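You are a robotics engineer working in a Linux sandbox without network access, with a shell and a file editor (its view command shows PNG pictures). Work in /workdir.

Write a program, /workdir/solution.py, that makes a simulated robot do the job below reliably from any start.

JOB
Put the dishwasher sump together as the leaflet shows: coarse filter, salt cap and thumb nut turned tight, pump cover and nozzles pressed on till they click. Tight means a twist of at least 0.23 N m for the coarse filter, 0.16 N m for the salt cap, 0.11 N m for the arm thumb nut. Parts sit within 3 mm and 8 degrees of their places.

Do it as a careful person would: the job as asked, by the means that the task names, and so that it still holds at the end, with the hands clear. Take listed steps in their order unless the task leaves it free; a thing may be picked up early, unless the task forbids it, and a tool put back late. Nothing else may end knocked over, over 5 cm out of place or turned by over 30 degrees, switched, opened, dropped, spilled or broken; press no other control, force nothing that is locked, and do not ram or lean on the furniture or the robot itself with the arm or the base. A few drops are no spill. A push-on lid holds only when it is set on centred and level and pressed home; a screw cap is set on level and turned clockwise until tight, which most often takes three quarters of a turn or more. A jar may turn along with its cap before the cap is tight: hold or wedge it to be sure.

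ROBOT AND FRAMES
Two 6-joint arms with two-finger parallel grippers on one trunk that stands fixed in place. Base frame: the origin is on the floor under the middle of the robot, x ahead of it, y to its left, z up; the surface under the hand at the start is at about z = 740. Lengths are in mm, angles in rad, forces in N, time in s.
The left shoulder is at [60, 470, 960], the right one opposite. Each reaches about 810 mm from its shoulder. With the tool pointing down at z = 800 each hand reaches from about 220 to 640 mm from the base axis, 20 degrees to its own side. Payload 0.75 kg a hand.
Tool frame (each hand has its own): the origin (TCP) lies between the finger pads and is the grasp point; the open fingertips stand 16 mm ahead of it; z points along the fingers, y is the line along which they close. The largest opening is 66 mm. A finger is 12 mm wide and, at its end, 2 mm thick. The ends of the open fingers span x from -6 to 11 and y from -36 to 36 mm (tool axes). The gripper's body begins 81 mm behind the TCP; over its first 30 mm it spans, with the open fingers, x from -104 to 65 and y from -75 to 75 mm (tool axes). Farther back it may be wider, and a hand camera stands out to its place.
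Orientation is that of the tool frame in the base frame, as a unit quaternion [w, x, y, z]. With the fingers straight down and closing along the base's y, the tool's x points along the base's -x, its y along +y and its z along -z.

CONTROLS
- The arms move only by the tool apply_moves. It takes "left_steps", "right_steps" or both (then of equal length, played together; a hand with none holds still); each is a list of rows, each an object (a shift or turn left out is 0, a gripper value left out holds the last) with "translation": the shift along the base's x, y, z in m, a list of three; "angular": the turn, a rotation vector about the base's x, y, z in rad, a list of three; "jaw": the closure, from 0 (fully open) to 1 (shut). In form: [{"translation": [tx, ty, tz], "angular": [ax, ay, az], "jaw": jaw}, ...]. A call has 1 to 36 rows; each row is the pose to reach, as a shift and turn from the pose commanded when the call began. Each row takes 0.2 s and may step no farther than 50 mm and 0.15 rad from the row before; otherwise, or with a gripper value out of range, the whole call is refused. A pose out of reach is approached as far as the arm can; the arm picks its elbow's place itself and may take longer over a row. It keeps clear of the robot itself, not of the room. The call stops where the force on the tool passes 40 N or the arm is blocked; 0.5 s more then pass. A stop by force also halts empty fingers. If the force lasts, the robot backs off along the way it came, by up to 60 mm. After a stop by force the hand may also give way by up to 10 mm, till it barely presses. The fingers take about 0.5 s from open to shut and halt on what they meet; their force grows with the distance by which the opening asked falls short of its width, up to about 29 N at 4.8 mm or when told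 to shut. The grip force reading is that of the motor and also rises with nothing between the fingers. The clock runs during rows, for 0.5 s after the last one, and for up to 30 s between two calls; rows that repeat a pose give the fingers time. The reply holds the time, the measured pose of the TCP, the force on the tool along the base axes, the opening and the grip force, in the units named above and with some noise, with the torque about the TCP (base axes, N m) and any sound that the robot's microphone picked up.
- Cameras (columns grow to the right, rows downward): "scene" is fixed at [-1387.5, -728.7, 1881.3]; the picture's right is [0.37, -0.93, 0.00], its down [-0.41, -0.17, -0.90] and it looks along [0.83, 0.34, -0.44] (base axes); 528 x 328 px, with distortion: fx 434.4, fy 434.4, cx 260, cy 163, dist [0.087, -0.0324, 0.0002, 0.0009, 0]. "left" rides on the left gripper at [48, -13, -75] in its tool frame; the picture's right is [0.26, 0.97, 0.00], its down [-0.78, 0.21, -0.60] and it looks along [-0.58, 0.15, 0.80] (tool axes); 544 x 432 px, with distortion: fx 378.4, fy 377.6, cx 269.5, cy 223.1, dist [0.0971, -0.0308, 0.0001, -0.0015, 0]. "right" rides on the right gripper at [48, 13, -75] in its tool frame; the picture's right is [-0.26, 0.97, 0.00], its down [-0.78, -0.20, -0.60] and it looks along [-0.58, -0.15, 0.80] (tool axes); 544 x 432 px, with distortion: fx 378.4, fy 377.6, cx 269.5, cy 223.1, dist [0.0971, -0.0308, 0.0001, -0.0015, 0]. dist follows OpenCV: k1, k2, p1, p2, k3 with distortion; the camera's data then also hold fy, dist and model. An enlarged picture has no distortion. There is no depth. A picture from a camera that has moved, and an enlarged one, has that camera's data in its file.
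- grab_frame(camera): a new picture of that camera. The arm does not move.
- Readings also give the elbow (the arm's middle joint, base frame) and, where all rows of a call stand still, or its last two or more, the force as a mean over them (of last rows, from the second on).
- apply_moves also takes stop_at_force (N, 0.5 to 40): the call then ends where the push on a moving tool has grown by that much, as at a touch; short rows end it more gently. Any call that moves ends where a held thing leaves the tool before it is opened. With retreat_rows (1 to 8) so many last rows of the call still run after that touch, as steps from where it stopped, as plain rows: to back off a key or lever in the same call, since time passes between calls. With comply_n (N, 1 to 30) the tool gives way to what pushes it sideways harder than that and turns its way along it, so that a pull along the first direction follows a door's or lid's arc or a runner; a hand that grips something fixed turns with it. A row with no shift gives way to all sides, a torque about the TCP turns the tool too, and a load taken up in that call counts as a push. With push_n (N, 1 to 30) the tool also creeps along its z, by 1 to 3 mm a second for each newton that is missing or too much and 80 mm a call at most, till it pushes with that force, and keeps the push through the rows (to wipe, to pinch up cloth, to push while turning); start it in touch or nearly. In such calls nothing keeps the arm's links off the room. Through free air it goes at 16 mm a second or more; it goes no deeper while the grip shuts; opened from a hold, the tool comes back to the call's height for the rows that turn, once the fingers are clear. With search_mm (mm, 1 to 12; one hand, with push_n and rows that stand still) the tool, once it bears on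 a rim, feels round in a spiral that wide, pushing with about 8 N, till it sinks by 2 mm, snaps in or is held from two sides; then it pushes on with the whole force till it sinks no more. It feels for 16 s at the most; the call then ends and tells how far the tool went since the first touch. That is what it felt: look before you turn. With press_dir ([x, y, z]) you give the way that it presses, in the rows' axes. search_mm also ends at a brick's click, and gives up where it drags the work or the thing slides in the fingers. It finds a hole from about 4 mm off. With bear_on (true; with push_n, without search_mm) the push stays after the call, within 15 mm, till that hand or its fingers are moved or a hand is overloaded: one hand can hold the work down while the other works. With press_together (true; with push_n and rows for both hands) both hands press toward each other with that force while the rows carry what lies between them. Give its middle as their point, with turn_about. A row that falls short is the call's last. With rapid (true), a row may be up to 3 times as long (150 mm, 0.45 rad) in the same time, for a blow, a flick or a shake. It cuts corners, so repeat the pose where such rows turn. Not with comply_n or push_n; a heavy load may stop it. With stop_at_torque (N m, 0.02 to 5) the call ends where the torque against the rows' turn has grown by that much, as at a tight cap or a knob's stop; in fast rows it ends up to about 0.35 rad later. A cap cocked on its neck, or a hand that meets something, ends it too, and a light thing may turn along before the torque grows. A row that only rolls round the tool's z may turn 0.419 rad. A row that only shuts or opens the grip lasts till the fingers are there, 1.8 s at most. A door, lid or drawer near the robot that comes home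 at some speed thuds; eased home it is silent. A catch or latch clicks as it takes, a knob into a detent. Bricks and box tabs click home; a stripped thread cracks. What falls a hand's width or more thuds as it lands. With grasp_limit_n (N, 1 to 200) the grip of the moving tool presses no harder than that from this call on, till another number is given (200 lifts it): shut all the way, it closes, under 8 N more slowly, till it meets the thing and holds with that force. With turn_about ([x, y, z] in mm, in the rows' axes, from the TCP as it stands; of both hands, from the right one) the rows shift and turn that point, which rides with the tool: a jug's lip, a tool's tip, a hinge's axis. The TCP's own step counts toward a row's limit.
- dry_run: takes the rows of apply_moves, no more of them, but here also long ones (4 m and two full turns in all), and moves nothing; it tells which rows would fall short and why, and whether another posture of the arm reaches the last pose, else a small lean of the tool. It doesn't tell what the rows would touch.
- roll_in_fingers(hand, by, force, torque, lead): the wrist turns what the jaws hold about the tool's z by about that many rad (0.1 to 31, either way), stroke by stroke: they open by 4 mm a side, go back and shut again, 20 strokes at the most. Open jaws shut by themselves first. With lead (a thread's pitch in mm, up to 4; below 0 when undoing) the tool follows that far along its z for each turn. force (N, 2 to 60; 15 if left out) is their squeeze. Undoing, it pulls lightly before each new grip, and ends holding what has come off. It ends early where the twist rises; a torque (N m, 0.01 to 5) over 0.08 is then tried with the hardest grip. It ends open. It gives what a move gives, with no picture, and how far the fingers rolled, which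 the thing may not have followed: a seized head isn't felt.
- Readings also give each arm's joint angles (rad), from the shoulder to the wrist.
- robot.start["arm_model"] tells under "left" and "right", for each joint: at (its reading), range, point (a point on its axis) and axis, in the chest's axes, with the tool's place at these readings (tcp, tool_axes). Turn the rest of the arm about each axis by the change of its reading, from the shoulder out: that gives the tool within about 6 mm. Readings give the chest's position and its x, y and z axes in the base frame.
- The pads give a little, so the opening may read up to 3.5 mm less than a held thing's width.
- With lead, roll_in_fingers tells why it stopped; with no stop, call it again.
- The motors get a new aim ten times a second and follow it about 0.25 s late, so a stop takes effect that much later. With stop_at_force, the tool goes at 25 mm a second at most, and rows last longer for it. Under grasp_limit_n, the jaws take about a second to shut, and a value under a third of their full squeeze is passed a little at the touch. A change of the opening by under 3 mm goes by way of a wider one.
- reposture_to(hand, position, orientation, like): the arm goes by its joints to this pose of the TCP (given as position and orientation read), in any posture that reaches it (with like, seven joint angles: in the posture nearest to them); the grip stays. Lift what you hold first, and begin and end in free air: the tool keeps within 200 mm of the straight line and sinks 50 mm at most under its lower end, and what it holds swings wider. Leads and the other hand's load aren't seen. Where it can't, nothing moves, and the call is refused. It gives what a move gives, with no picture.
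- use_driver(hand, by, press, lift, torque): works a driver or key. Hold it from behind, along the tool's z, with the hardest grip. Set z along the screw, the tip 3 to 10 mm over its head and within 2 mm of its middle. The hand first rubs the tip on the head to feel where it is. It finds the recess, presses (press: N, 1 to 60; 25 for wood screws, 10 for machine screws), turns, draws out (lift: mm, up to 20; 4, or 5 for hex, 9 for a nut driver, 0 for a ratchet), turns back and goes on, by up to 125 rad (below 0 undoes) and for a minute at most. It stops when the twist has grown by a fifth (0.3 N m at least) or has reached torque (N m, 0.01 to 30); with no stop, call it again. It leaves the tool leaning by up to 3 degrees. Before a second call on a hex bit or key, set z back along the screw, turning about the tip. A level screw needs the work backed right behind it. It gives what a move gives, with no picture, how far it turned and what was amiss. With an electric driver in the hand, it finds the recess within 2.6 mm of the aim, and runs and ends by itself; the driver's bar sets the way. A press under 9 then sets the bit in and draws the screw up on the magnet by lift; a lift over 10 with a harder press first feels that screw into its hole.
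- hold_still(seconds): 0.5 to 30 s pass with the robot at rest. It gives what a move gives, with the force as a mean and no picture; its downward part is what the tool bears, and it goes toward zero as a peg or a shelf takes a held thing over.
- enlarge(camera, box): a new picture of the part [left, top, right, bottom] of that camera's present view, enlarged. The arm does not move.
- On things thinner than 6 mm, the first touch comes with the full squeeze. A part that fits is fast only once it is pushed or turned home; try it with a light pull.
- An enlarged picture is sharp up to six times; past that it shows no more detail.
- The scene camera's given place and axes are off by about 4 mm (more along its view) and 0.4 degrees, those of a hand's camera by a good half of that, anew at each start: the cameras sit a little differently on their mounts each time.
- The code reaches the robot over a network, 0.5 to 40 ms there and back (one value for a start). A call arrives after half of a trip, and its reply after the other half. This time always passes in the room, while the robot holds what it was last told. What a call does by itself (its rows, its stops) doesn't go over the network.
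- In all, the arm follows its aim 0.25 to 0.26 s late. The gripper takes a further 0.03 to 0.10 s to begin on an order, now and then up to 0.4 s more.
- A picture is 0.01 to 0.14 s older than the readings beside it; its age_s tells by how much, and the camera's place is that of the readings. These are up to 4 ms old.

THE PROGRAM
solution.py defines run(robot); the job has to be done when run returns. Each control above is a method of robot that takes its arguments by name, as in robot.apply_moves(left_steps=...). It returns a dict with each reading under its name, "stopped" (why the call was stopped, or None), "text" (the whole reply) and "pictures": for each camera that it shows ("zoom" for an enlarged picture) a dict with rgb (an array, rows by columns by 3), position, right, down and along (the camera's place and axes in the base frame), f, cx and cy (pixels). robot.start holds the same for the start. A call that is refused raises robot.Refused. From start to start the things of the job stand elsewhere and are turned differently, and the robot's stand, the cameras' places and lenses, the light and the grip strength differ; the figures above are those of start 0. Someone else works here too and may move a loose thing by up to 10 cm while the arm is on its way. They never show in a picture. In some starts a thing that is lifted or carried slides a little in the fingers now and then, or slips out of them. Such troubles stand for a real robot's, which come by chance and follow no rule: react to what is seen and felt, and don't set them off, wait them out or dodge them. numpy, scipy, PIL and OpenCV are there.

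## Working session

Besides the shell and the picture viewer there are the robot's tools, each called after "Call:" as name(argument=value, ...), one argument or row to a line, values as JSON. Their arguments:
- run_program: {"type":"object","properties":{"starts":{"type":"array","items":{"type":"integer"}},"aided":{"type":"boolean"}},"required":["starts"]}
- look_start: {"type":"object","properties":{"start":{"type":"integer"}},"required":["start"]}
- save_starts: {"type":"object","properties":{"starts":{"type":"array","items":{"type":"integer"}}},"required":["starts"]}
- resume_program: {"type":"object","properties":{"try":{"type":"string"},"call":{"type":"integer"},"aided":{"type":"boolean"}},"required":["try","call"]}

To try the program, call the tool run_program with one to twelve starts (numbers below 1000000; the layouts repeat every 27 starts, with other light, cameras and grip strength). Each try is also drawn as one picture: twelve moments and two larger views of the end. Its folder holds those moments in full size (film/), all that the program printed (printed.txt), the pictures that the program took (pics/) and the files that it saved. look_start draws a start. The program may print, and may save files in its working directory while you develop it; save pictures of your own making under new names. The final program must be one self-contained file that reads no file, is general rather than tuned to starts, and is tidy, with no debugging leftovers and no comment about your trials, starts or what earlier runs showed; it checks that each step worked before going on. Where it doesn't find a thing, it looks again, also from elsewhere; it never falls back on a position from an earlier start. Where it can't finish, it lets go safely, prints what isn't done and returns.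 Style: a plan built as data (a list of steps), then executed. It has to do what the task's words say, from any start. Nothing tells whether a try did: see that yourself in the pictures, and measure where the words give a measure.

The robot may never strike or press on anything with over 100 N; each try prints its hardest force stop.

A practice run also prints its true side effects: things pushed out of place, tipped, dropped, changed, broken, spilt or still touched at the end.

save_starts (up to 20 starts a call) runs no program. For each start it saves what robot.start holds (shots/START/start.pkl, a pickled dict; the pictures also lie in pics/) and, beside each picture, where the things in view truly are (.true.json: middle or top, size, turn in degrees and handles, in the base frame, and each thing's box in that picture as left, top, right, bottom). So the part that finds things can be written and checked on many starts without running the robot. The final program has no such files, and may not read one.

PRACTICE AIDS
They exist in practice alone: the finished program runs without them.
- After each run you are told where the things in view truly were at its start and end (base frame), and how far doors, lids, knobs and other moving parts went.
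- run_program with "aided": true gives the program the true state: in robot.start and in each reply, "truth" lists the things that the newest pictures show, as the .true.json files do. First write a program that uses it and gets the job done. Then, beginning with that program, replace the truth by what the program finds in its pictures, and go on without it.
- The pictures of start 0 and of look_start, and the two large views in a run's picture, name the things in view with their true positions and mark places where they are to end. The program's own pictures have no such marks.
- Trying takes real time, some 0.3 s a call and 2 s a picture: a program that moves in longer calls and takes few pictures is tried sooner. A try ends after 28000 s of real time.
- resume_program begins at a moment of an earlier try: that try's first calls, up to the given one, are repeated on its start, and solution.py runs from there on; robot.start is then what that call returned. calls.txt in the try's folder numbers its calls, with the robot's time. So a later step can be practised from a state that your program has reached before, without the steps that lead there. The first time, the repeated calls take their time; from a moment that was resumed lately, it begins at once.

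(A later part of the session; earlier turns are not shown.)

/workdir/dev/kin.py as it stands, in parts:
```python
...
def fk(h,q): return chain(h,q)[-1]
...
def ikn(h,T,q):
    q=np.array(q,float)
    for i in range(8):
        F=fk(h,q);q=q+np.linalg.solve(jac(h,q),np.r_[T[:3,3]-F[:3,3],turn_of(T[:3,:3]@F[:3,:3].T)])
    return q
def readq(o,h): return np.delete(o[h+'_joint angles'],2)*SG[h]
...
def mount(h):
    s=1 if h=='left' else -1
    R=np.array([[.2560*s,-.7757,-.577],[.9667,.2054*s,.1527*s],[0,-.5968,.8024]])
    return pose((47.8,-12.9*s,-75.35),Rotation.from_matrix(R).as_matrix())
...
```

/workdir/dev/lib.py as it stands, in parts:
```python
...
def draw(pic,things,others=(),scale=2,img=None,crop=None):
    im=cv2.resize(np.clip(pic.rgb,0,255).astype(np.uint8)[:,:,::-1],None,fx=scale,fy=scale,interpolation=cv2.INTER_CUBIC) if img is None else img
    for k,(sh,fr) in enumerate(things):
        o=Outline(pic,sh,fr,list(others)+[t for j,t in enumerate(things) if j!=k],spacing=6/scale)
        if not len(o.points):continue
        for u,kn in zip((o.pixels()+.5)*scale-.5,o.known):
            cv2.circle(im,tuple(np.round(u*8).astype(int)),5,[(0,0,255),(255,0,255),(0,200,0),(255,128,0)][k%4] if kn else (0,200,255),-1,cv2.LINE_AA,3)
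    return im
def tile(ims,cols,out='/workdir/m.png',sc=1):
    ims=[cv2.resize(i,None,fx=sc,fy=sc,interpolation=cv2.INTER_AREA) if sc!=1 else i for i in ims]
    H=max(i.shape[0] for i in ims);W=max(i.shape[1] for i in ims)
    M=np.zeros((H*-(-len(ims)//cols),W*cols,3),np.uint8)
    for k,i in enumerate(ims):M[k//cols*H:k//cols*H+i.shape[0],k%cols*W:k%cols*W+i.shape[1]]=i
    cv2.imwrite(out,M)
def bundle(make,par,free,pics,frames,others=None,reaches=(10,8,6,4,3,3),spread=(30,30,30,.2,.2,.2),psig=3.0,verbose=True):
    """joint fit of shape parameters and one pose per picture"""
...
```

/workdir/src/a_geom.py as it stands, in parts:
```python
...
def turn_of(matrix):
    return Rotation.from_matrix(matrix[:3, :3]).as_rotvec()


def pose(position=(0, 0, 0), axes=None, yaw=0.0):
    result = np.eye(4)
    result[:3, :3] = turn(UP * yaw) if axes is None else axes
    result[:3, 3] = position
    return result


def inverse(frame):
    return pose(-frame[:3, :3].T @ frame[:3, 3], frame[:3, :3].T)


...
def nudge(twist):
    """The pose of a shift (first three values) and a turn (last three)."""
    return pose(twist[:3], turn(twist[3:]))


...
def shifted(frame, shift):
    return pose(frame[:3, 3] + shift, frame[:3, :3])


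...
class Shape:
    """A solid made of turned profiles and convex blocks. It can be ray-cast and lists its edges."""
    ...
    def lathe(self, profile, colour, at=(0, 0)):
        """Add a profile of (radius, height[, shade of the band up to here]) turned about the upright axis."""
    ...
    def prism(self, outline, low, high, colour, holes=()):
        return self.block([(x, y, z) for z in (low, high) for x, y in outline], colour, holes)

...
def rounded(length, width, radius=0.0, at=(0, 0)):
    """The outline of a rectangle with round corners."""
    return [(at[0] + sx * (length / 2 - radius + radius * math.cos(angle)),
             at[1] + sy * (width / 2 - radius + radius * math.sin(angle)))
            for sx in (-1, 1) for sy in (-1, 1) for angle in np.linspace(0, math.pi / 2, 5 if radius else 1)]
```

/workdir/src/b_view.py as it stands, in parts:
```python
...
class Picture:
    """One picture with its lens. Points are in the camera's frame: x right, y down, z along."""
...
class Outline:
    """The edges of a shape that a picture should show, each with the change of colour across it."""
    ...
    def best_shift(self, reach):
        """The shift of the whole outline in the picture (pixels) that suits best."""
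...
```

View /workdir/m.png

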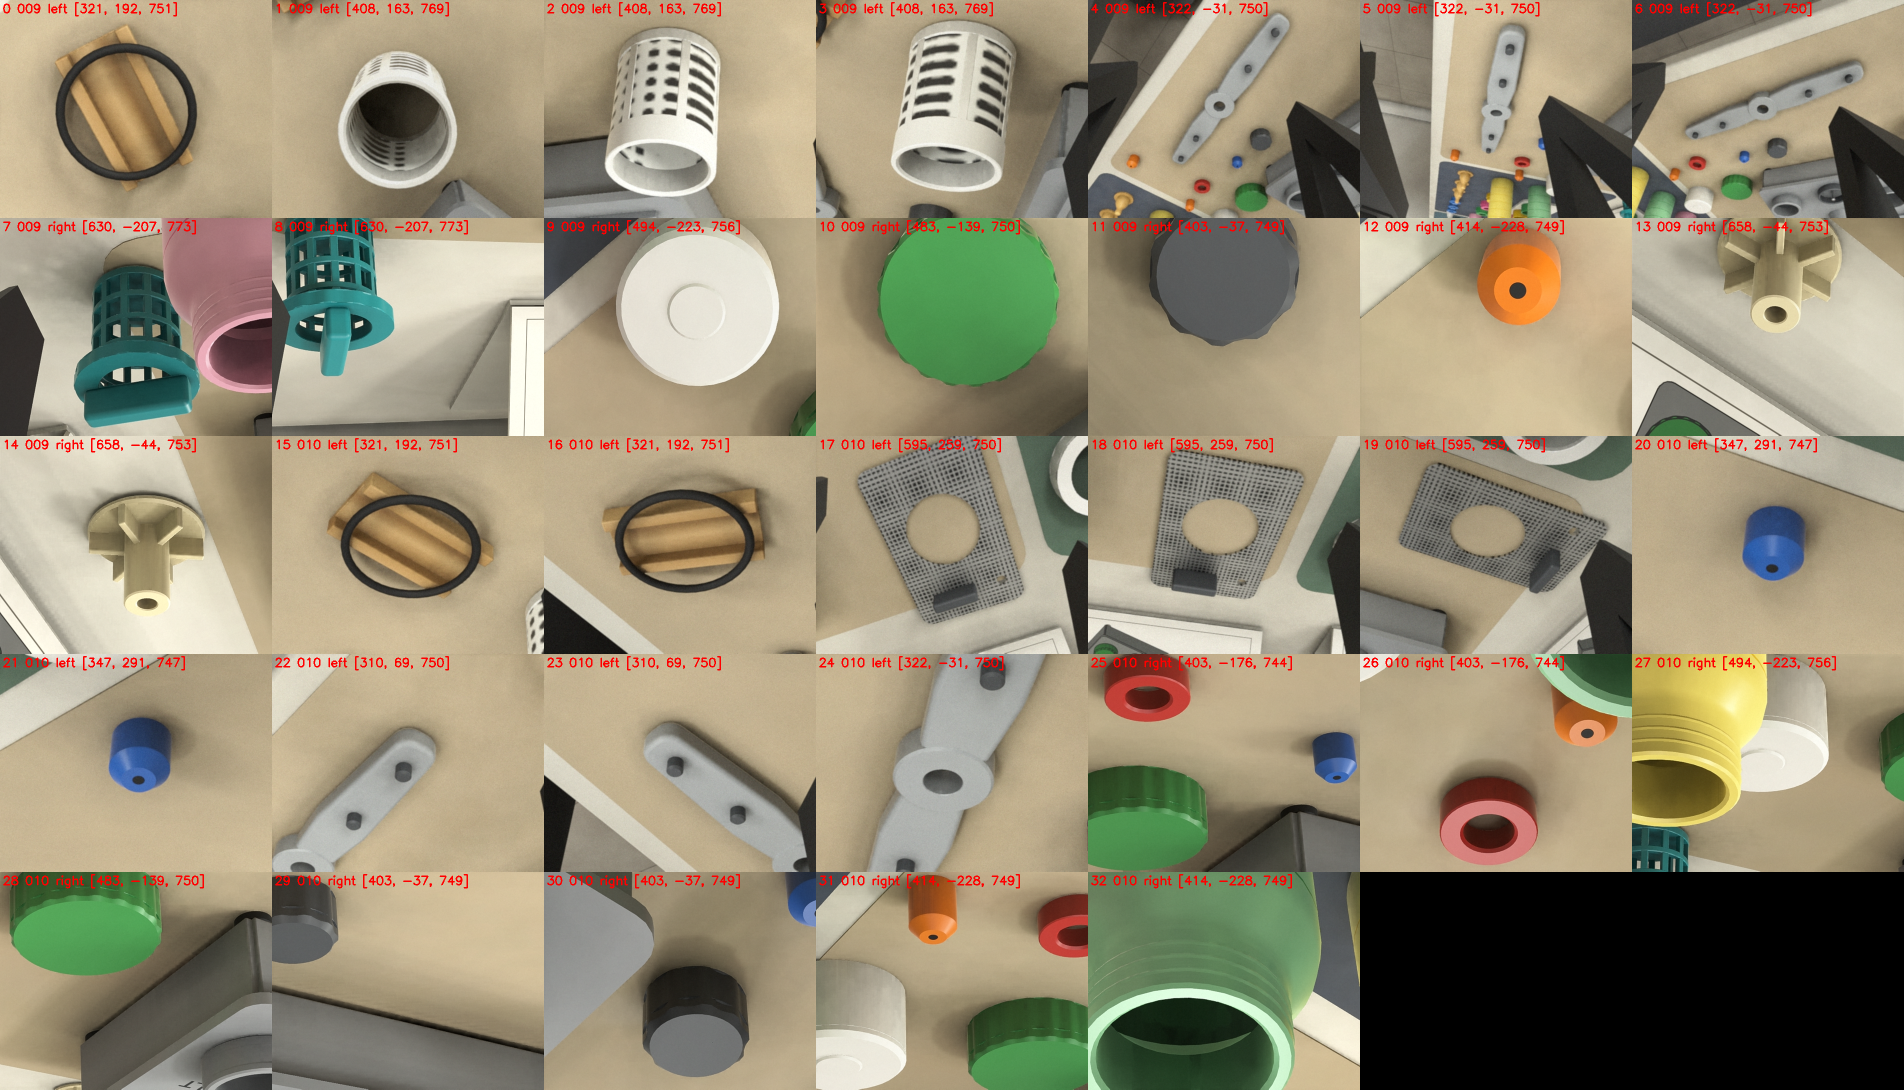

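```bash
cd /workdir && python3 - <<'E'
import json,collections
S=collections.defaultdict(collections.Counter)
for s in range(30):
    for c in ['scene','left','right']:
        for t in json.load(open(f'shots/{s}/pics/000_{c}.true.json'))['things']:
            S[t['name']][(tuple(t['size']),tuple(t.get('foot_top_z',())))]+=1
for k,v in S.items():print(k,dict(v))
print(json.load(open('shots/0/pics/000_left.true.json'))['things'][:3])
E
python3 dev/cal2.py dev/cal1.pkl v gv
```

```text
dishwasher sump {((240.0, 150.0, 117.0), (740.0, 857.0)): 90}
sump seal {((61.0, 61.0, 4.0), (749.0, 753.0)): 90}
flat screen {((84.0, 128.0, 20.0), (740.0, 760.0)): 90}
fine filter {((46.0, 46.0, 58.0), (740.0, 798.0)): 90}
pump impeller {((34.0, 32.0, 26.0), (740.0, 766.0)): 90}
bearing ring {((28.0, 27.0, 9.0), (740.0, 749.0)): 78}
spray arm {((244.0, 36.0, 19.0), (740.0, 759.0)): 90}
coarse filter {((52.0, 52.0, 65.0), (740.0, 805.0)): 90}
pump cover {((51.0, 51.0, 32.0), (740.0, 772.0)): 90}
salt cap {((57.0, 57.0, 19.0), (740.0, 759.0)): 90}
arm thumb nut {((30.0, 30.0, 17.0), (740.0, 757.0)): 87}
blue nozzle {((16.0, 16.0, 15.0), (740.0, 755.0)): 153}
orange nozzle {((16.0, 16.0, 19.0), (740.0, 759.0)): 159}
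seal rest {((34.0, 66.0, 9.0), (740.0, 749.0)): 45}
yellow baby bottle {((48.0, 48.0, 112.0), (740.0, 852.0)): 51}
trap cup {((59.0, 59.0, 47.0), (740.0, 787.0)): 21}
bottle teat {((34.0, 33.0, 36.0), (740.0, 776.0)): 9}
green baby bottle {((48.0, 48.0, 112.0), (740.0, 852.0)): 12}
outlet pipe {((32.0, 32.0, 75.0), (740.0, 815.0)): 12}
dip tube {((36.0, 36.0, 68.0), (740.0, 808.0)): 3}
[{'name': 'dishwasher sump', 'centre': [525.0, 35.0, 798.0], 'size': [240.0, 150.0, 117.0], 'yaw': -90.0, 'tilt': 0, 'foot_top_z': [740.0, 857.0], 'box': [56, 136, 302, 331]}, {'name': 'sump seal', 'centre': [321.0, 192.0, 751.0], 'size': [61.0, 61.0, 4.0], 'yaw': -115.0, 'tilt': 0, 'foot_top_z': [749.0, 753.0], 'box': [365, -4, 456, 74]}, {'name': 'flat screen', 'centre': [595.0, 259.0, 750.0], 'size': [84.0, 128.0, 20.0], 'yaw': -91.0, 'tilt': 0, 'foot_top_z': [740.0, 760.0], 'box': [298, 246, 396, 333]}]
v 0 cost 347 rms [0.3  0.26 0.24] [0.11 0.09 0.08] max [ 8.36  7.05 11.59] W [-2.69  0.49 -0.   -0.08 -0.22  0.52]
    mt [ 0.42 -0.02  3.  ] [-0.17 -0.01 -0.02] off [ 0.5  -0.07  0.25 -0.03  0.38 -0.44] []
    mt [-1.56  2.62 -2.63] [ 0.16 -0.03 -0.02] off [ 1.86  0.04 -0.29 -3.33 -1.96 -1.29] []
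gv 0 cost 321 rms [0.3  0.29 0.23] [0.09 0.07 0.08] max [ 8.41  7.02 11.51] W [-1.56  0.52 -0.01 -0.06 -0.21  0.49]
    mt [0.12 0.22 2.77] [-0.17  0.03  0.02] off [ 0.44  1.16 -0.68 -0.04  0.38 -0.47] [ 2.7  -3.22  2.5  -1.99 -0.83]
    mt [-1.71  1.73 -1.23] [ 0.15 -0.04 -0.02] off [ 1.8  -0.83 -0.07 -3.33 -2.13 -1.32] [ 1.87 -0.16  1.24  5.03 -0.55]
v 2 cost 1225 rms [0.93 0.92 0.82] [0.16 0.23 0.32] max [2.79 2.77 3.66] W [-1.   -0.73 -0.02  0.11 -0.03  0.09]
    mt [ 0.15 -0.   -2.87] [ 0.08 -0.09 -0.07] off [ 0.49  0.12 -0.11 -0.81  0.66 -0.98] []
    mt [-0.48  2.35 -2.2 ] [ 0.19 -0.05 -0.06] off [-0.64 -0.49  0.76  1.73 -0.67 -4.26] []
gv 2 cost 1197 rms [0.86 0.91 0.8 ] [0.14 0.22 0.32] max [2.89 2.72 3.58] W [-0.39 -0.33 -0.03  0.11 -0.03  0.1 ]
    mt [-0.19  0.15 -2.99] [ 0.06 -0.06 -0.05] off [ 0.48  1.5  -2.2  -0.79  0.59 -1.02] [ 3.17 -3.66  6.17 -0.16  4.37]
    mt [-0.54  2.19 -1.96] [ 0.25 -0.04 -0.06] off [-0.71 -0.25  0.01  1.74 -0.72 -4.34] [ 2.21 -1.56  2.79 -0.53  0.52]
v 22 cost 1062 rms [0.89 0.9  0.76] [0.14 0.21 0.25] max [2.56 1.87 2.83] W [-0.95 -0.77 -0.02  0.02 -0.06  0.04]
    mt [1.43 1.96 2.3 ] [0.01 0.04 0.02] off [-0.21 -0.21  0.42  1.09  0.02  0.49] []
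    mt [-0.83 -0.57  0.42] [0.11 0.09 0.08] off [-0.25  0.11 -0.23  0.87  0.56  0.27] []
gv 22 cost 1027 rms [0.86 0.77 0.65] [0.18 0.19 0.25] max [2.92 1.99 2.55] W [-0.25 -0.49 -0.03  0.04 -0.01 -0.05]
    mt [1.39 3.38 0.18] [0.04 0.07 0.04] off [-0.27  0.43  1.18  1.14  0.07  0.48] [-1.89  0.61 -4.04 -5.69 -0.84]
    mt [-0.74 -1.19  0.97] [0.05 0.09 0.08] off [-0.34 -0.07  0.07  0.89  0.58  0.28] [ 0.44 -0.05 -0.74  3.18  1.74]
```

```bash
cd /workdir && cat > dev/p1.py <<'E'
exec(open('/workdir/dev/kin.py').read())
Z=pickle.load(open('dev/zooms.pkl','rb'))
CAL={'left':(np.r_[0.42,-.02,3.0,np.radians([-.17,-.01,-.02])],np.radians([.5,-.07,.25,-.03,.38,-.44])),
     'right':(np.r_[-1.56,2.62,-2.63,np.radians([.16,-.03,-.02])],np.radians([1.86,.04,-.29,-3.33,-1.96,-1.29]))}
def cam(k):
    r,i,h,P,z,f,o=Z[k]
    q=ikn(h,Picture(f).read@inverse(mount(h)),readq(o,h))
    C=fk(h,q+CAL[h][1])@mount(h)@nudge(CAL[h][0])
    return C@inverse(Picture(f).read)@Picture(z).read
def torus(R,r,zc): return [(R+r*math.cos(a),zc+r*math.sin(a)) for a in np.linspace(-math.pi/2,1.5*math.pi,9)]
def seal(R,r): return Shape().lathe([(R+r*round(math.cos(a),6),2+r*round(math.sin(a),6),1) for a in np.linspace(-math.pi/2,1.5*math.pi,9)],(40,40,38))
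def fine(ro,rb,ri,zb,h=58): return Shape().lathe([(rb,0),(rb,zb,.9),(ro,zb,.9),(ro,h,.9),(ri,h,1),(ri,2,.6),(0,2,.3)],(225,225,215))
def imp(rd,zd,rh,ri,zv,rv,tv,h=26):
    s=Shape().lathe([(rd,0),(rd,zd,.7),(rh,zd,.8),(rh,h,.85),(ri,h,1.15),(ri,1,.4)],(215,200,155))
    return s
def ring(ro,ri,h=9): return Shape().lathe([(ro,0),(ro,h,.7),(ri,h,1),(ri,0,.5)],(200,60,50))
def cover(ro,z1,rt,z2,rb,h=32): return Shape().lathe([(ro,0),(ro,z1,.82),(rt,z2,.92),(rb,z2,1),(rb,h,.8),(0,h,1)],(228,226,218))
def cap(ro,rt,z1,h=19): return Shape().lathe([(ro,0),(ro,z1,.7),(rt,h,.8),(0,h,1)],(80,165,80))
def nut(ro,rt,z1,h=17): return Shape().lathe([(ro,0),(ro,z1,.55),(rt,h,.7),(0,h,1)],(95,96,98))
def noz(ro,rt,z1,rd,h,col): return Shape().lathe([(ro,0),(ro,z1,.75),(rt,h,.9),(rd,h,1),(0,h,.25)],col)
def blue(**k): return noz(h=15,col=(55,100,190),**k)
def orange(**k): return noz(h=19,col=(250,140,50),**k)
def coarse(rb,z1,rf,z2,ri,bl,bw,z3,h=65):
    c=(40,135,130)
    return Shape().lathe([(rb,0),(rb,z1,.6),(rf,z1,.6),(rf,z2,.8),(ri,z2,1),(ri,2,.5)],c).prism(rounded(bl,bw),z3,h,c)
def screen(t,hx,hy,hr,px,py,pr,bx,by,bl,bw,cr,L,W):
    c=(135,135,130)
    s=Shape().prism(rounded(L,W,cr),0,t,c,holes=[(hx,hy,hr),(px,py,pr)]).lathe([(hr,t),(hr,0)],c,(hx,hy)).lathe([(pr,t),(pr,0)],c,(px,py))
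    return s.prism(rounded(bl,bw,0,(bx,by)),t,20,(70,72,75))
def arm(rh,h,ri,w0,x1,w1,w2,x2,w3,zb,zl,p1,p2,rp,L=122):
    c=(165,168,170);s=Shape().lathe([(rh,0),(rh,h,.8),(ri,h,1),(ri,0,.5)],c)
    for sg in(-1,1):
        s.prism([(sg*x,y*w) for x,w in((12,w0),(x1,w1),(x2,w2),(L,w3)) for y in(-1,1)],zl,zb,c)
        for p in(p1,p2):s.lathe([(rp,zb),(rp,19),(0,19)],(95,96,98),(sg*p,0))
    return s
def rest(w,rw,zb,L,W):
    c=(205,160,100);s=Shape().prism(rounded(W,L),0,zb,np.array(c)*.85)
    for x in(-w,w):s.prism(rounded(rw,L,0,(x,0)),zb,9,c)
    return s
PARTS={
'seal':(seal,dict(R=28.5,r=2),(321,192,749),0,[0,15,16]),
'rest':(rest,dict(w=14,rw=6,zb=3,L=66,W=34),(321,192,740),-115,[0,15,16]),
'fine':(fine,dict(ro=23,rb=22,ri=19.5,zb=45),(408,163,740),0,[1,2,3]),
'imp':(imp,dict(rd=16.5,zd=2,rh=6,ri=2.6,zv=9,rv=16,tv=2),(658,-44,740),0,[13,14]),
'ring':(ring,dict(ro=13.8,ri=7.6),(403,-176,740),0,[25,26,31]),
'cover':(cover,dict(ro=25.5,z1=28,rt=24,z2=30,rb=9),(494,-223,740),0,[9,31]),
'cap':(cap,dict(ro=28,rt=26.5,z1=17),(483,-139,740),0,[10,25,28,31]),
'nut':(nut,dict(ro=14.5,rt=13,z1=15),(403,-37,740),0,[11,30]),
'blue':(blue,dict(ro=8,rt=4.3,z1=11,rd=1.5),(347,291,740),0,[20,21]),
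'orange':(orange,dict(ro=8,rt=4.3,z1=15,rd=1.5),(414,-228,740),0,[12,26,31]),
'coarse':(coarse,dict(rb=18.5,z1=44,rf=26,z2=51,ri=16,bl=46,bw=10,z3=51.1),(717,-220,740),184,[7,8]),
'screen':(screen,dict(t=2,hx=0,hy=-8,hr=27,px=-28,py=44,pr=3.5,bx=10,by=46,bl=34,bw=8,cr=6,L=84,W=128),(595,259,740),-91,[17,18,19]),
'arm':(arm,dict(rh=18,h=14,ri=7.6,w0=11,x1=50,w1=15.5,w2=12.5,x2=116,w3=8,zb=11,zl=1,p1=62,p2=106,rp=3.5),(322,-31,740),-83,[4,5,6,22,23,24]),
}
if __name__=='__main__':
  ims=[]
  for name in sys.argv[1:]:
    make,par,P,yaw,ks=PARTS[name];W=pose(P,yaw=np.radians(yaw));pics=[Picture(Z[k][4]) for k in ks];fr=[]
    for k,p in zip(ks,pics):
        F=inverse(cam(k))@W;o=Outline(p,make(**par),F)
        d=o.best_shift(8*p.focal[0]/F[2,3]);fr.append(shifted(F,np.r_[d/p.focal*F[2,3],0]))
    print(name)
    par,fr=bundle(make,par,[k for k in par if k not in('L','W')],pics,fr,reaches=(14,12,10,8,6,5,4,4),spread=(.3,.3,.3,.001,.001,.001 if name not in('coarse','screen','arm','rest') else .005),psig=1.5)
    for k,F in zip(ks,fr):print('   ',(cam(k)@F)[:3,3],np.degrees(turn_of(cam(k)@F)))
    ims+=[draw(p,[(make(**par),F)],scale=1) for p,F in zip(pics,fr)][-3:]
  tile(ims,4,sc=.85)
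E
python3 dev/p1.py seal rest fine imp ring cover
```

```text
seal
share [1. 1. 1.]
R=28.36(0.02), r=1.97(0.01)
    [320.74 192.14 748.82] [-0.13 -0.08  0.  ]
    [320.5  192.27 749.19] [-0.04  0.05 -0.  ]
    [319.55 192.84 749.11] [-0.06  0.05  0.  ]
rest
share [0.58 0.66 0.61]
w=14.15(0.01), rw=5.75(0.02), zb=2.90(0.04)
    [321.25 191.5  736.55] [  -0.55   -0.63 -114.6 ]
    [320.56 192.26 739.7 ] [  -0.01   -0.02 -114.62]
    [318.64 191.93 738.39] [  -0.22   -0.44 -114.35]
fine
share [0.9  0.74 0.74]
ro=23.47(0.02), rb=23.23(0.02), ri=20.20(0.02), zb=46.01(0.35)
    [408.09 162.87 736.  ] [0.1  0.18 0.  ]
    [412.26 162.33 737.86] [-0.34 -0.33 -0.  ]
    [407.58 158.91 737.56] [-0.14 -0.03  0.  ]
imp
share [0.86 0.83]
rd=16.77(0.02), zd=2.22(0.03), rh=6.43(0.01), ri=2.79(0.02), zv=9.00(1.50), rv=16.00(1.50), tv=2.00(1.50)
    [657.36 -40.13 743.64] [-0.26  0.26 -0.  ]
    [659.07 -40.47 743.14] [0.27 0.26 0.  ]
ring
share [0.72 0.73 0.72]
ro=13.77(0.01), ri=7.14(0.03)
    [ 405.25 -177.37  740.32] [-0.07 -0.5   0.  ]
    [ 406.06 -172.72  740.72] [-0.27 -0.24 -0.  ]
    [ 403.47 -176.65  738.22] [-0.   -0.04  0.  ]
cover
share [0.93 0.76]
ro=25.46(0.03), z1=28.88(0.05), rt=25.45(0.03), z2=28.88(0.05), rb=8.31(0.04)
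    [ 497.77 -219.85  742.16] [-0.21  0.18 -0.  ]
    [ 494.73 -223.12  739.13] [-0.22 -0.3  -0.  ]
```

View /workdir/m.png

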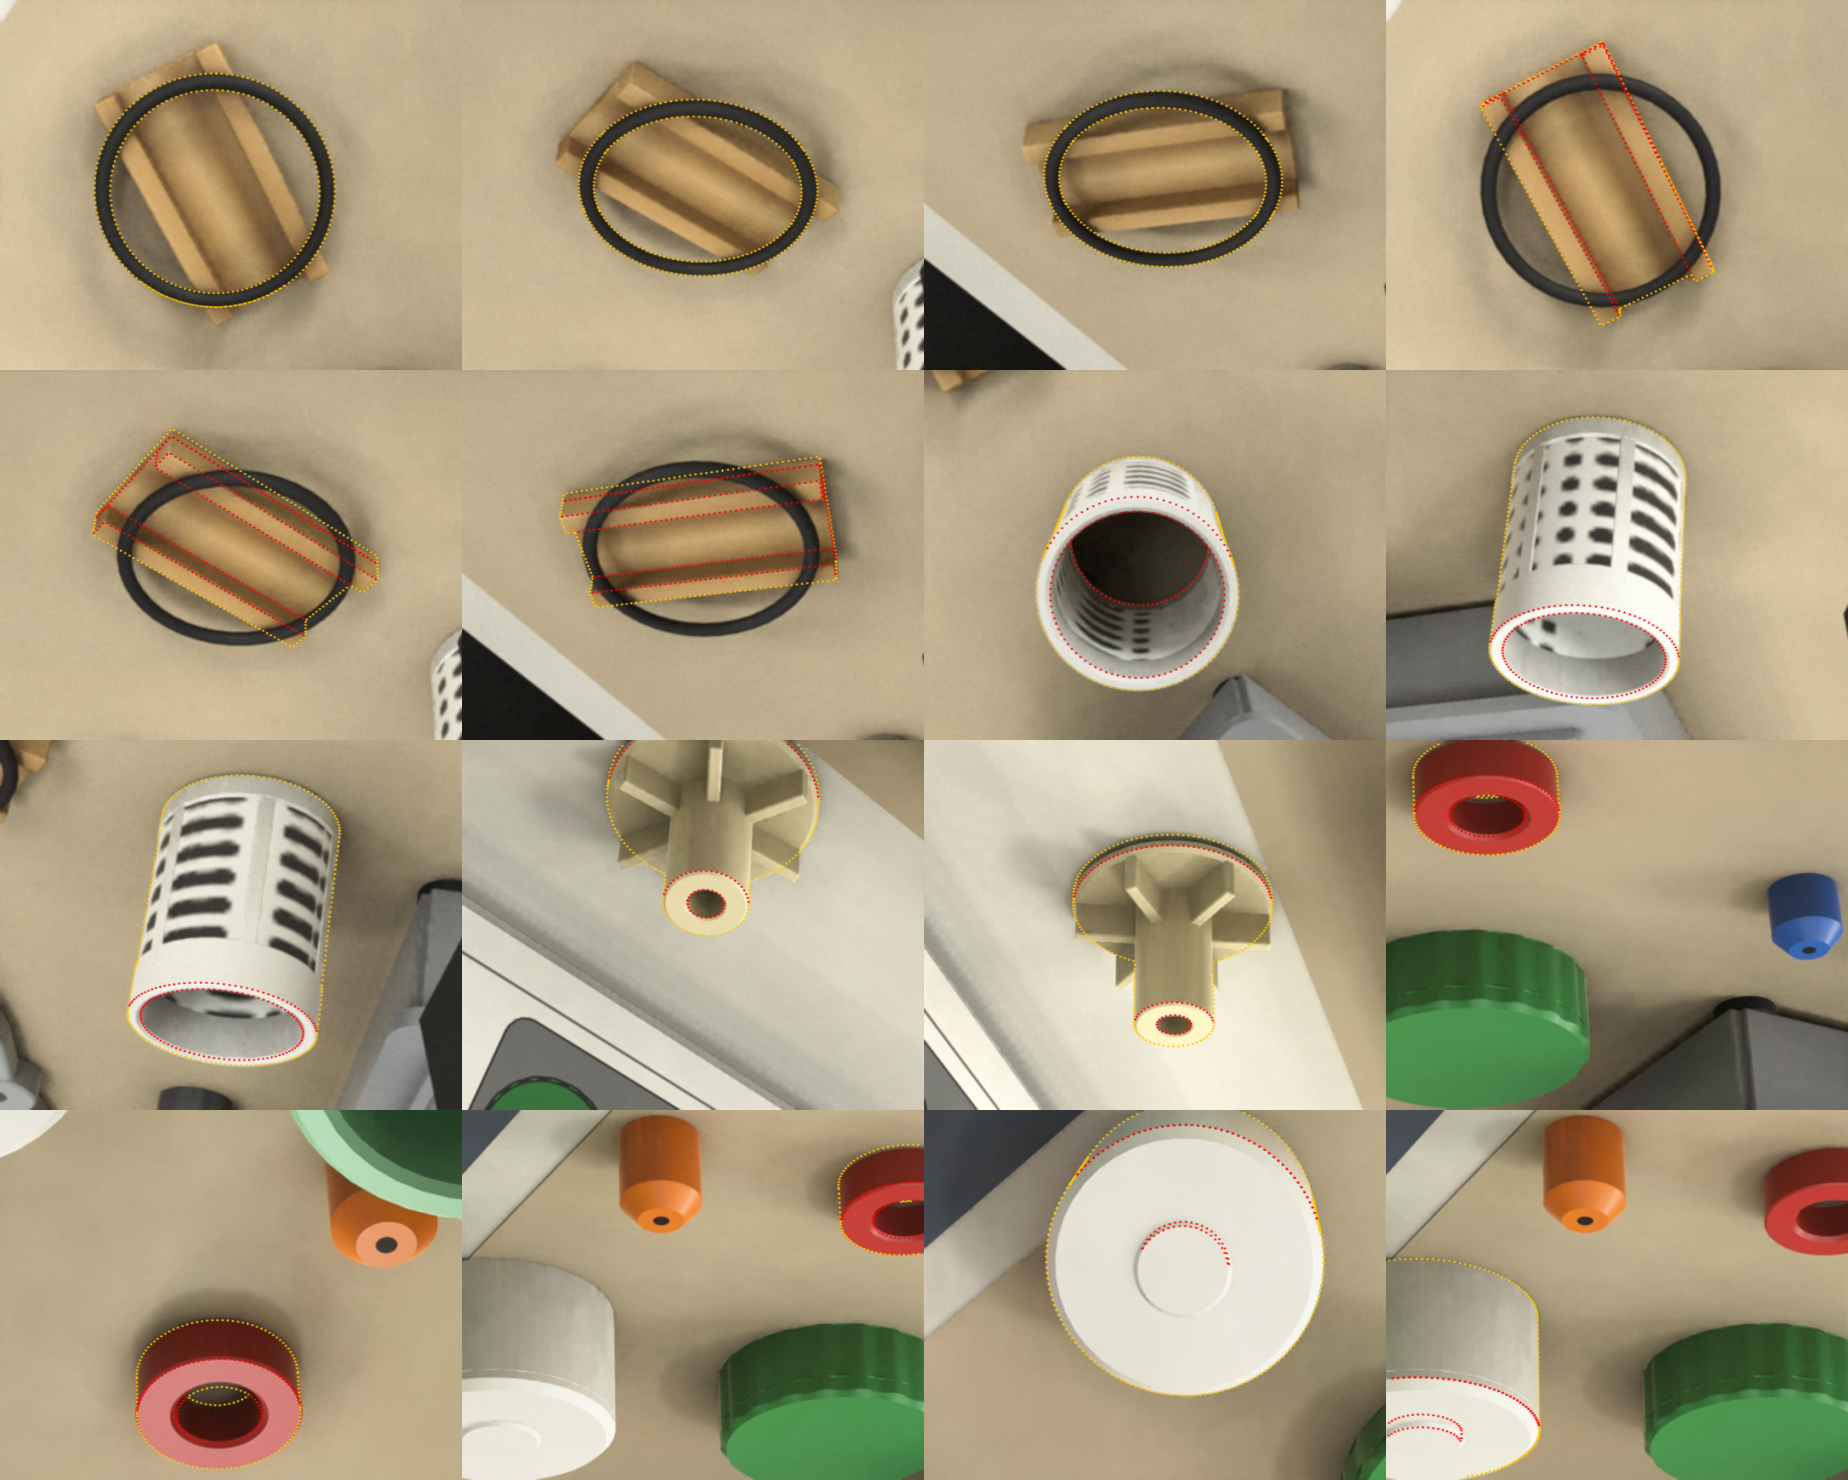

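```bash
cd /workdir && python3 dev/p1.py cap nut blue orange coarse screen arm
```

```text
cap
share [0.57 0.73 0.7  0.84]
ro=28.20(0.02), rt=27.00(0.02), z1=17.48(0.03)
    [ 484.91 -136.01  743.2 ] [-0.37  0.41  0.  ]
    [ 484.85 -139.48  740.06] [-0.57  0.15  0.  ]
    [ 482.97 -138.64  740.89] [-0.63  0.32 -0.  ]
    [ 482.74 -138.7   737.69] [-0.35  0.55 -0.  ]
nut
share [0.49 0.79]
ro=14.99(0.02), rt=13.10(0.01), z1=14.95(0.04)
    [405.38 -35.43 739.11] [ 0.35  0.21 -0.  ]
    [405.06 -34.34 740.46] [-0.41  0.06 -0.  ]
blue
share [0.86 0.89]
ro=7.97(0.01), rt=4.50(0.02), z1=10.90(0.03), rd=1.55(0.02)
    [346.37 291.81 739.77] [-0.03  0.   -0.  ]
    [345.01 292.25 739.71] [-0.06  0.08  0.  ]
orange
share [0.86 0.64 0.92]
ro=7.95(0.01), rt=4.48(0.01), z1=14.94(0.03), rd=1.58(0.02)
    [ 417.47 -226.07  743.44] [-0.01 -0.01 -0.  ]
    [ 418.96 -225.67  742.22] [0.11 0.43 0.  ]
    [ 417.63 -227.07  737.41] [-0.18  0.05  0.  ]Traceback (most recent call last):
  File "/workdir/dev/p1.py", line 61, in <module>
    d=o.best_shift(8*p.focal[0]/F[2,3]);fr.append(shifted(F,np.r_[d/p.focal*F[2,3],0]))
  File "/workdir/src/b_view.py", line 116, in best_shift
    strength = self.strength(self.picture.sample(grid + across, image) - self.picture.sample(grid - across, image))
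                             ~~~~~~~~~~~~~~~~~~~^^^^^^^^^^^^^^^^^^^^^^
  File "/workdir/src/b_view.py", line 34, in sample
    grid = np.asarray(pixels, np.float32).reshape(len(pixels), -1, 2)
ValueError: cannot reshape array of size 0 into shape (0,newaxis,2)
```

View /workdir/m.png

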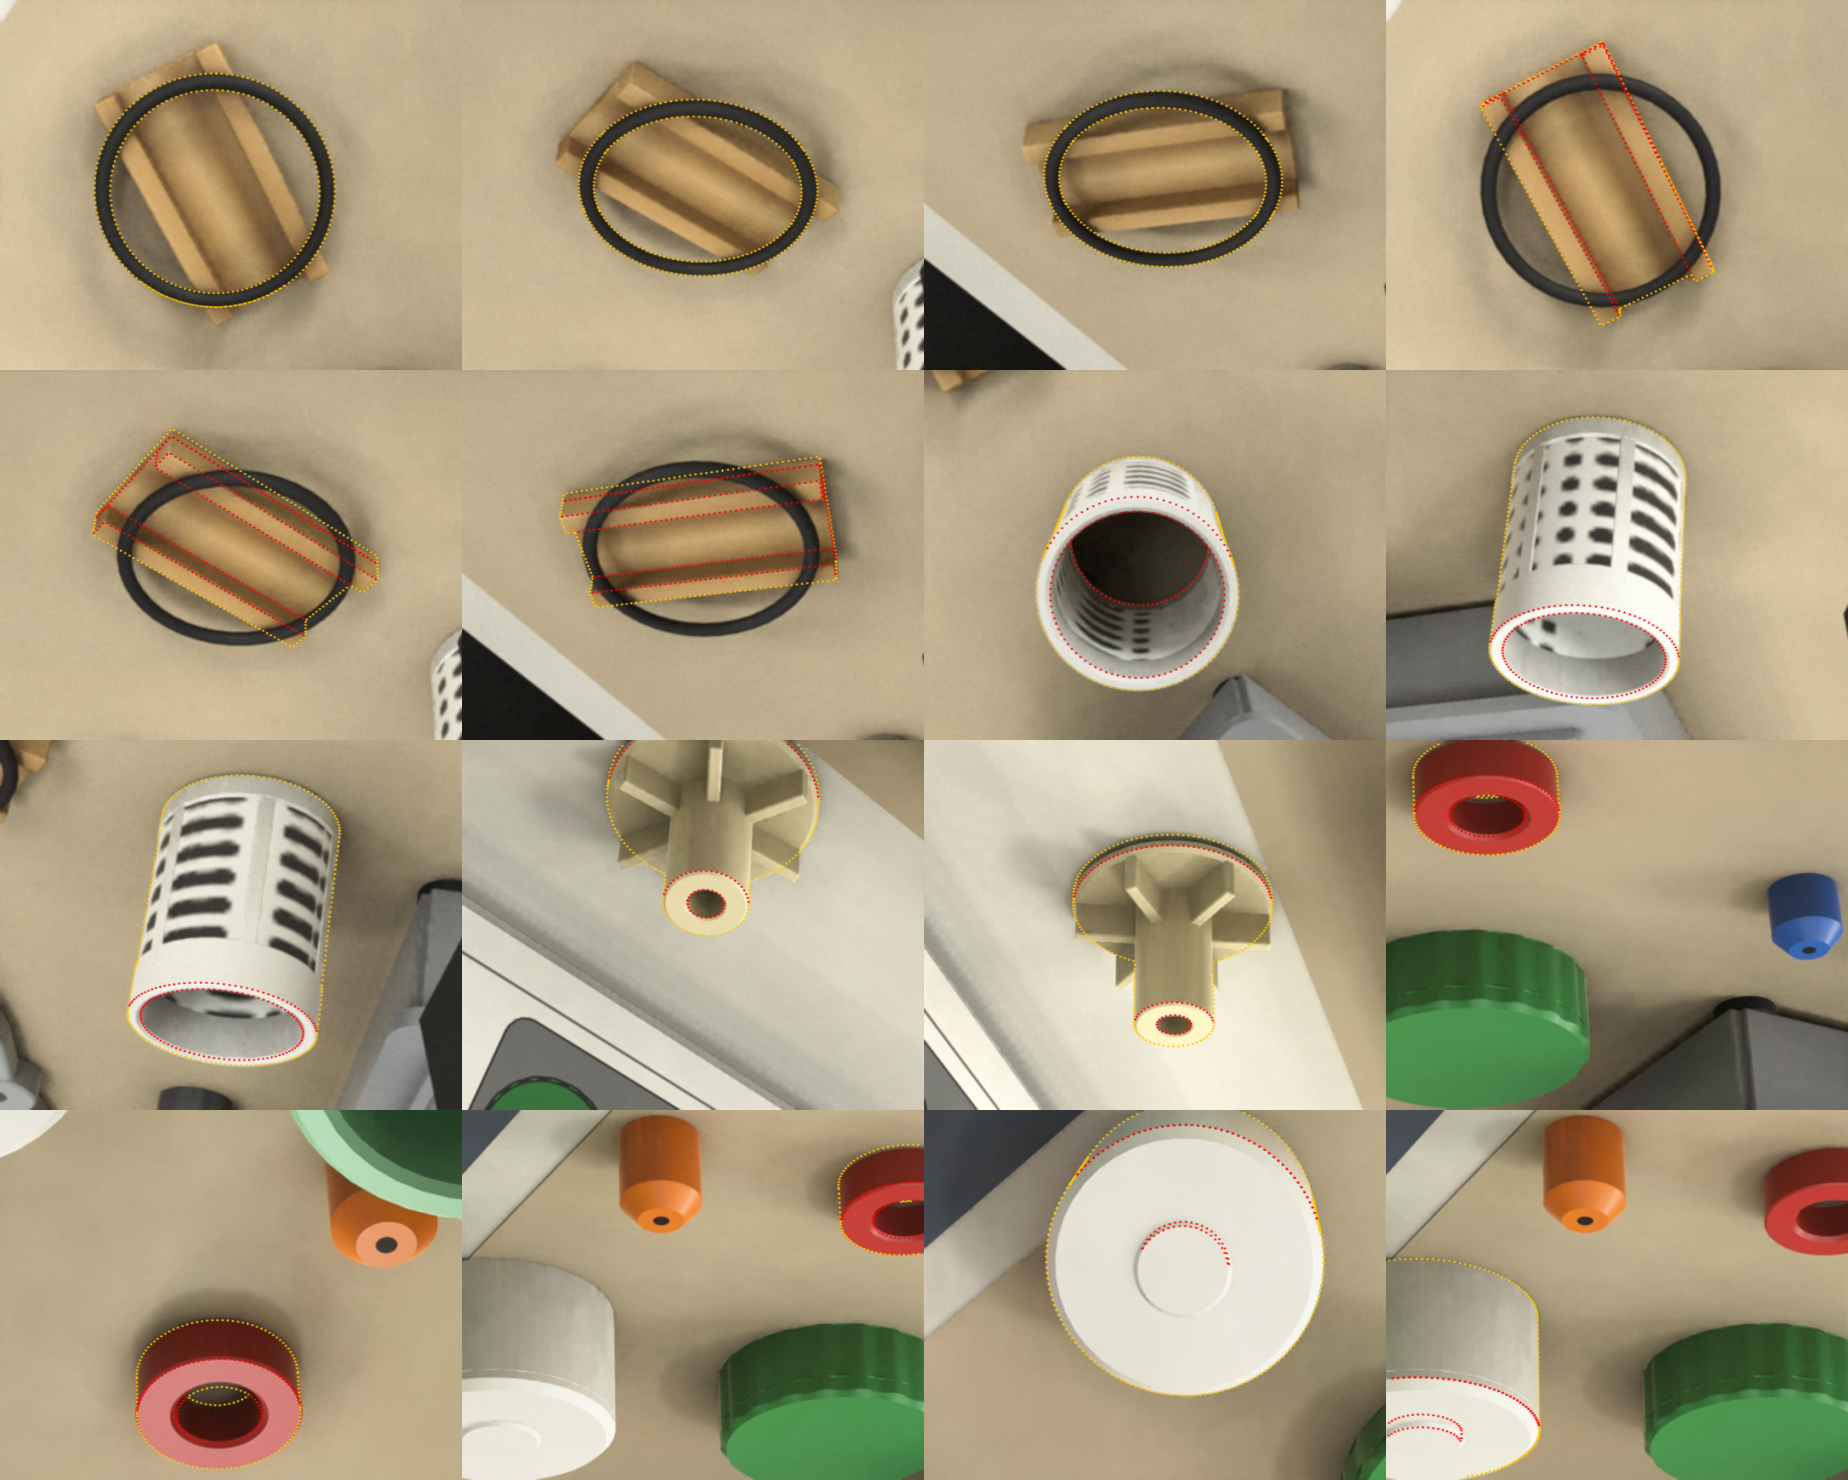

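```bash
cd /workdir && python3 - <<'E'
import pickle
L=pickle.load(open('runs/009_start0/log.pkl','rb'))
for i,o in enumerate(L):
    for t in o.get('truth',[]):
        if t['name']=='coarse filter':print(i,t['centre'],t['yaw'],t.get('box'),o.get('P'))
E
sed -i "s/(717,-220,740),184,\[7,8\]/(630,-207,740),179,[7,8]/" dev/p1.py; python3 dev/p1.py coarse screen arm
```

```text
0 [630.0, -207.0, 773.0] 179.0 None None
1 [630.0, -207.0, 773.0] 179.0 None None
2 [630.0, -207.0, 773.0] 179.0 None [321, 192, 751]
3 [630.0, -207.0, 773.0] 179.0 None None
4 [630.0, -207.0, 773.0] 179.0 None None
5 [630.0, -207.0, 773.0] 179.0 None [408, 163, 769]
6 [630.0, -207.0, 773.0] 179.0 None None
7 [630.0, -207.0, 773.0] 179.0 None None
8 [630.0, -207.0, 773.0] 179.0 None [408, 163, 769]
9 [630.0, -207.0, 773.0] 179.0 None None
10 [630.0, -207.0, 773.0] 179.0 None None
11 [630.0, -207.0, 773.0] 179.0 None [408, 163, 769]
12 [630.0, -207.0, 773.0] 179.0 None None
13 [630.0, -207.0, 773.0] 179.0 None None
14 [630.0, -207.0, 773.0] 179.0 None [322, -31, 750]
15 [630.0, -207.0, 773.0] 179.0 None None
16 [630.0, -207.0, 773.0] 179.0 None None
17 [630.0, -207.0, 773.0] 179.0 None [322, -31, 750]
18 [630.0, -207.0, 773.0] 179.0 None None
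19 [630.0, -207.0, 773.0] 179.0 None None
20 [630.0, -207.0, 773.0] 179.0 None [322, -31, 750]
21 [630.0, -207.0, 773.0] 179.0 None None
22 [630.0, -207.0, 773.0] 179.0 None None
23 [630.0, -207.0, 773.0] 179.0 None [630, -207, 773]
24 [630.0, -207.0, 773.0] 179.0 None None
25 [630.0, -207.0, 773.0] 179.0 None None
26 [630.0, -207.0, 773.0] 179.0 None [630, -207, 773]
27 [630.0, -207.0, 773.0] 179.0 None None
28 [630.0, -207.0, 773.0] 179.0 None None
29 [630.0, -207.0, 773.0] 179.0 None [494, -223, 756]
30 [630.0, -207.0, 773.0] 179.0 None None
31 [630.0, -207.0, 773.0] 179.0 None None
32 [630.0, -207.0, 773.0] 179.0 None [483, -139, 750]
33 [630.0, -207.0, 773.0] 179.0 None None
34 [630.0, -207.0, 773.0] 179.0 None None
35 [630.0, -207.0, 773.0] 179.0 None [403, -37, 749]
36 [630.0, -207.0, 773.0] 179.0 None None
37 [630.0, -207.0, 773.0] 179.0 None None
38 [630.0, -207.0, 773.0] 179.0 None [414, -228, 749]
39 [630.0, -207.0, 773.0] 179.0 None None
40 [630.0, -207.0, 773.0] 179.0 None None
41 [630.0, -207.0, 773.0] 179.0 None [658, -44, 753]
42 [630.0, -207.0, 773.0] 179.0 None None
43 [630.0, -207.0, 773.0] 179.0 None None
44 [630.0, -207.0, 773.0] 179.0 None [658, -44, 753]
45 [717.0, -220.0, 773.0] -176.0 None None
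46 [717.0, -220.0, 773.0] -176.0 None None
47 [717.0, -220.0, 773.0] -176.0 None hand
48 [717.0, -220.0, 773.0] -176.0 None None
49 [717.0, -220.0, 773.0] -176.0 None None
50 [717.0, -220.0, 773.0] -176.0 None hand
51 [717.0, -220.0, 773.0] -176.0 None None
52 [717.0, -220.0, 773.0] -176.0 None None
53 [717.0, -220.0, 773.0] -176.0 None hand
54 [717.0, -220.0, 773.0] -176.0 None None
55 [717.0, -220.0, 773.0] -176.0 None None
56 [717.0, -220.0, 773.0] -176.0 None hand
coarse
share [0.75 0.62]
rb=18.49(0.03), z1=45.34(0.05), rf=25.44(0.03), z2=51.16(0.04), ri=15.95(0.03), bl=42.49(0.12), bw=6.27(0.07), z3=51.19(0.06)
    [ 633.47 -203.14  742.7 ] [  0.4   -0.19 179.82]
    [ 630.05 -204.08  742.42] [  0.09   0.85 175.53]
screen
share [0.79 0.77 0.77]
t=2.43(0.05), hx=0.25(0.04), hy=-8.58(0.04), hr=26.83(0.03), px=-28.15(0.10), py=44.66(0.10), pr=4.04(0.07), bx=9.54(0.06), by=44.08(0.06), bl=33.04(0.10), bw=13.12(0.10), cr=8.05(0.06)
    [595.2  262.15 737.49] [  0.09  -0.13 -90.24]
    [596.03 263.11 737.76] [  0.25  -0.58 -90.45]
    [594.63 259.91 737.63] [ -0.27  -0.3  -90.11]
arm
share [0.74 0.81 0.75 0.72 0.82 0.72]
rh=18.97(0.03), h=13.10(0.06), ri=7.36(0.03), w0=12.45(0.04), x1=46.46(0.27), w1=15.51(0.02), w2=11.01(0.04), x2=115.67(0.23), w3=6.95(0.12), zb=11.21(0.05), zl=1.43(0.07), p1=60.18(0.06), p2=106.45(0.06), rp=3.92(0.02)
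    [323.15 -31.37 738.94] [  0.12  -0.08 -82.72]
    [322.75 -31.66 739.98] [ -0.02  -0.24 -82.87]
    [323.03 -30.87 739.6 ] [  0.06   0.21 -82.53]
    [322.17 -29.89 741.29] [ -0.27   0.39 -82.58]
    [321.35 -31.9  738.98] [ -0.64  -0.19 -82.57]
    [321.89 -29.68 741.88] [ -0.98   0.35 -82.71]
```

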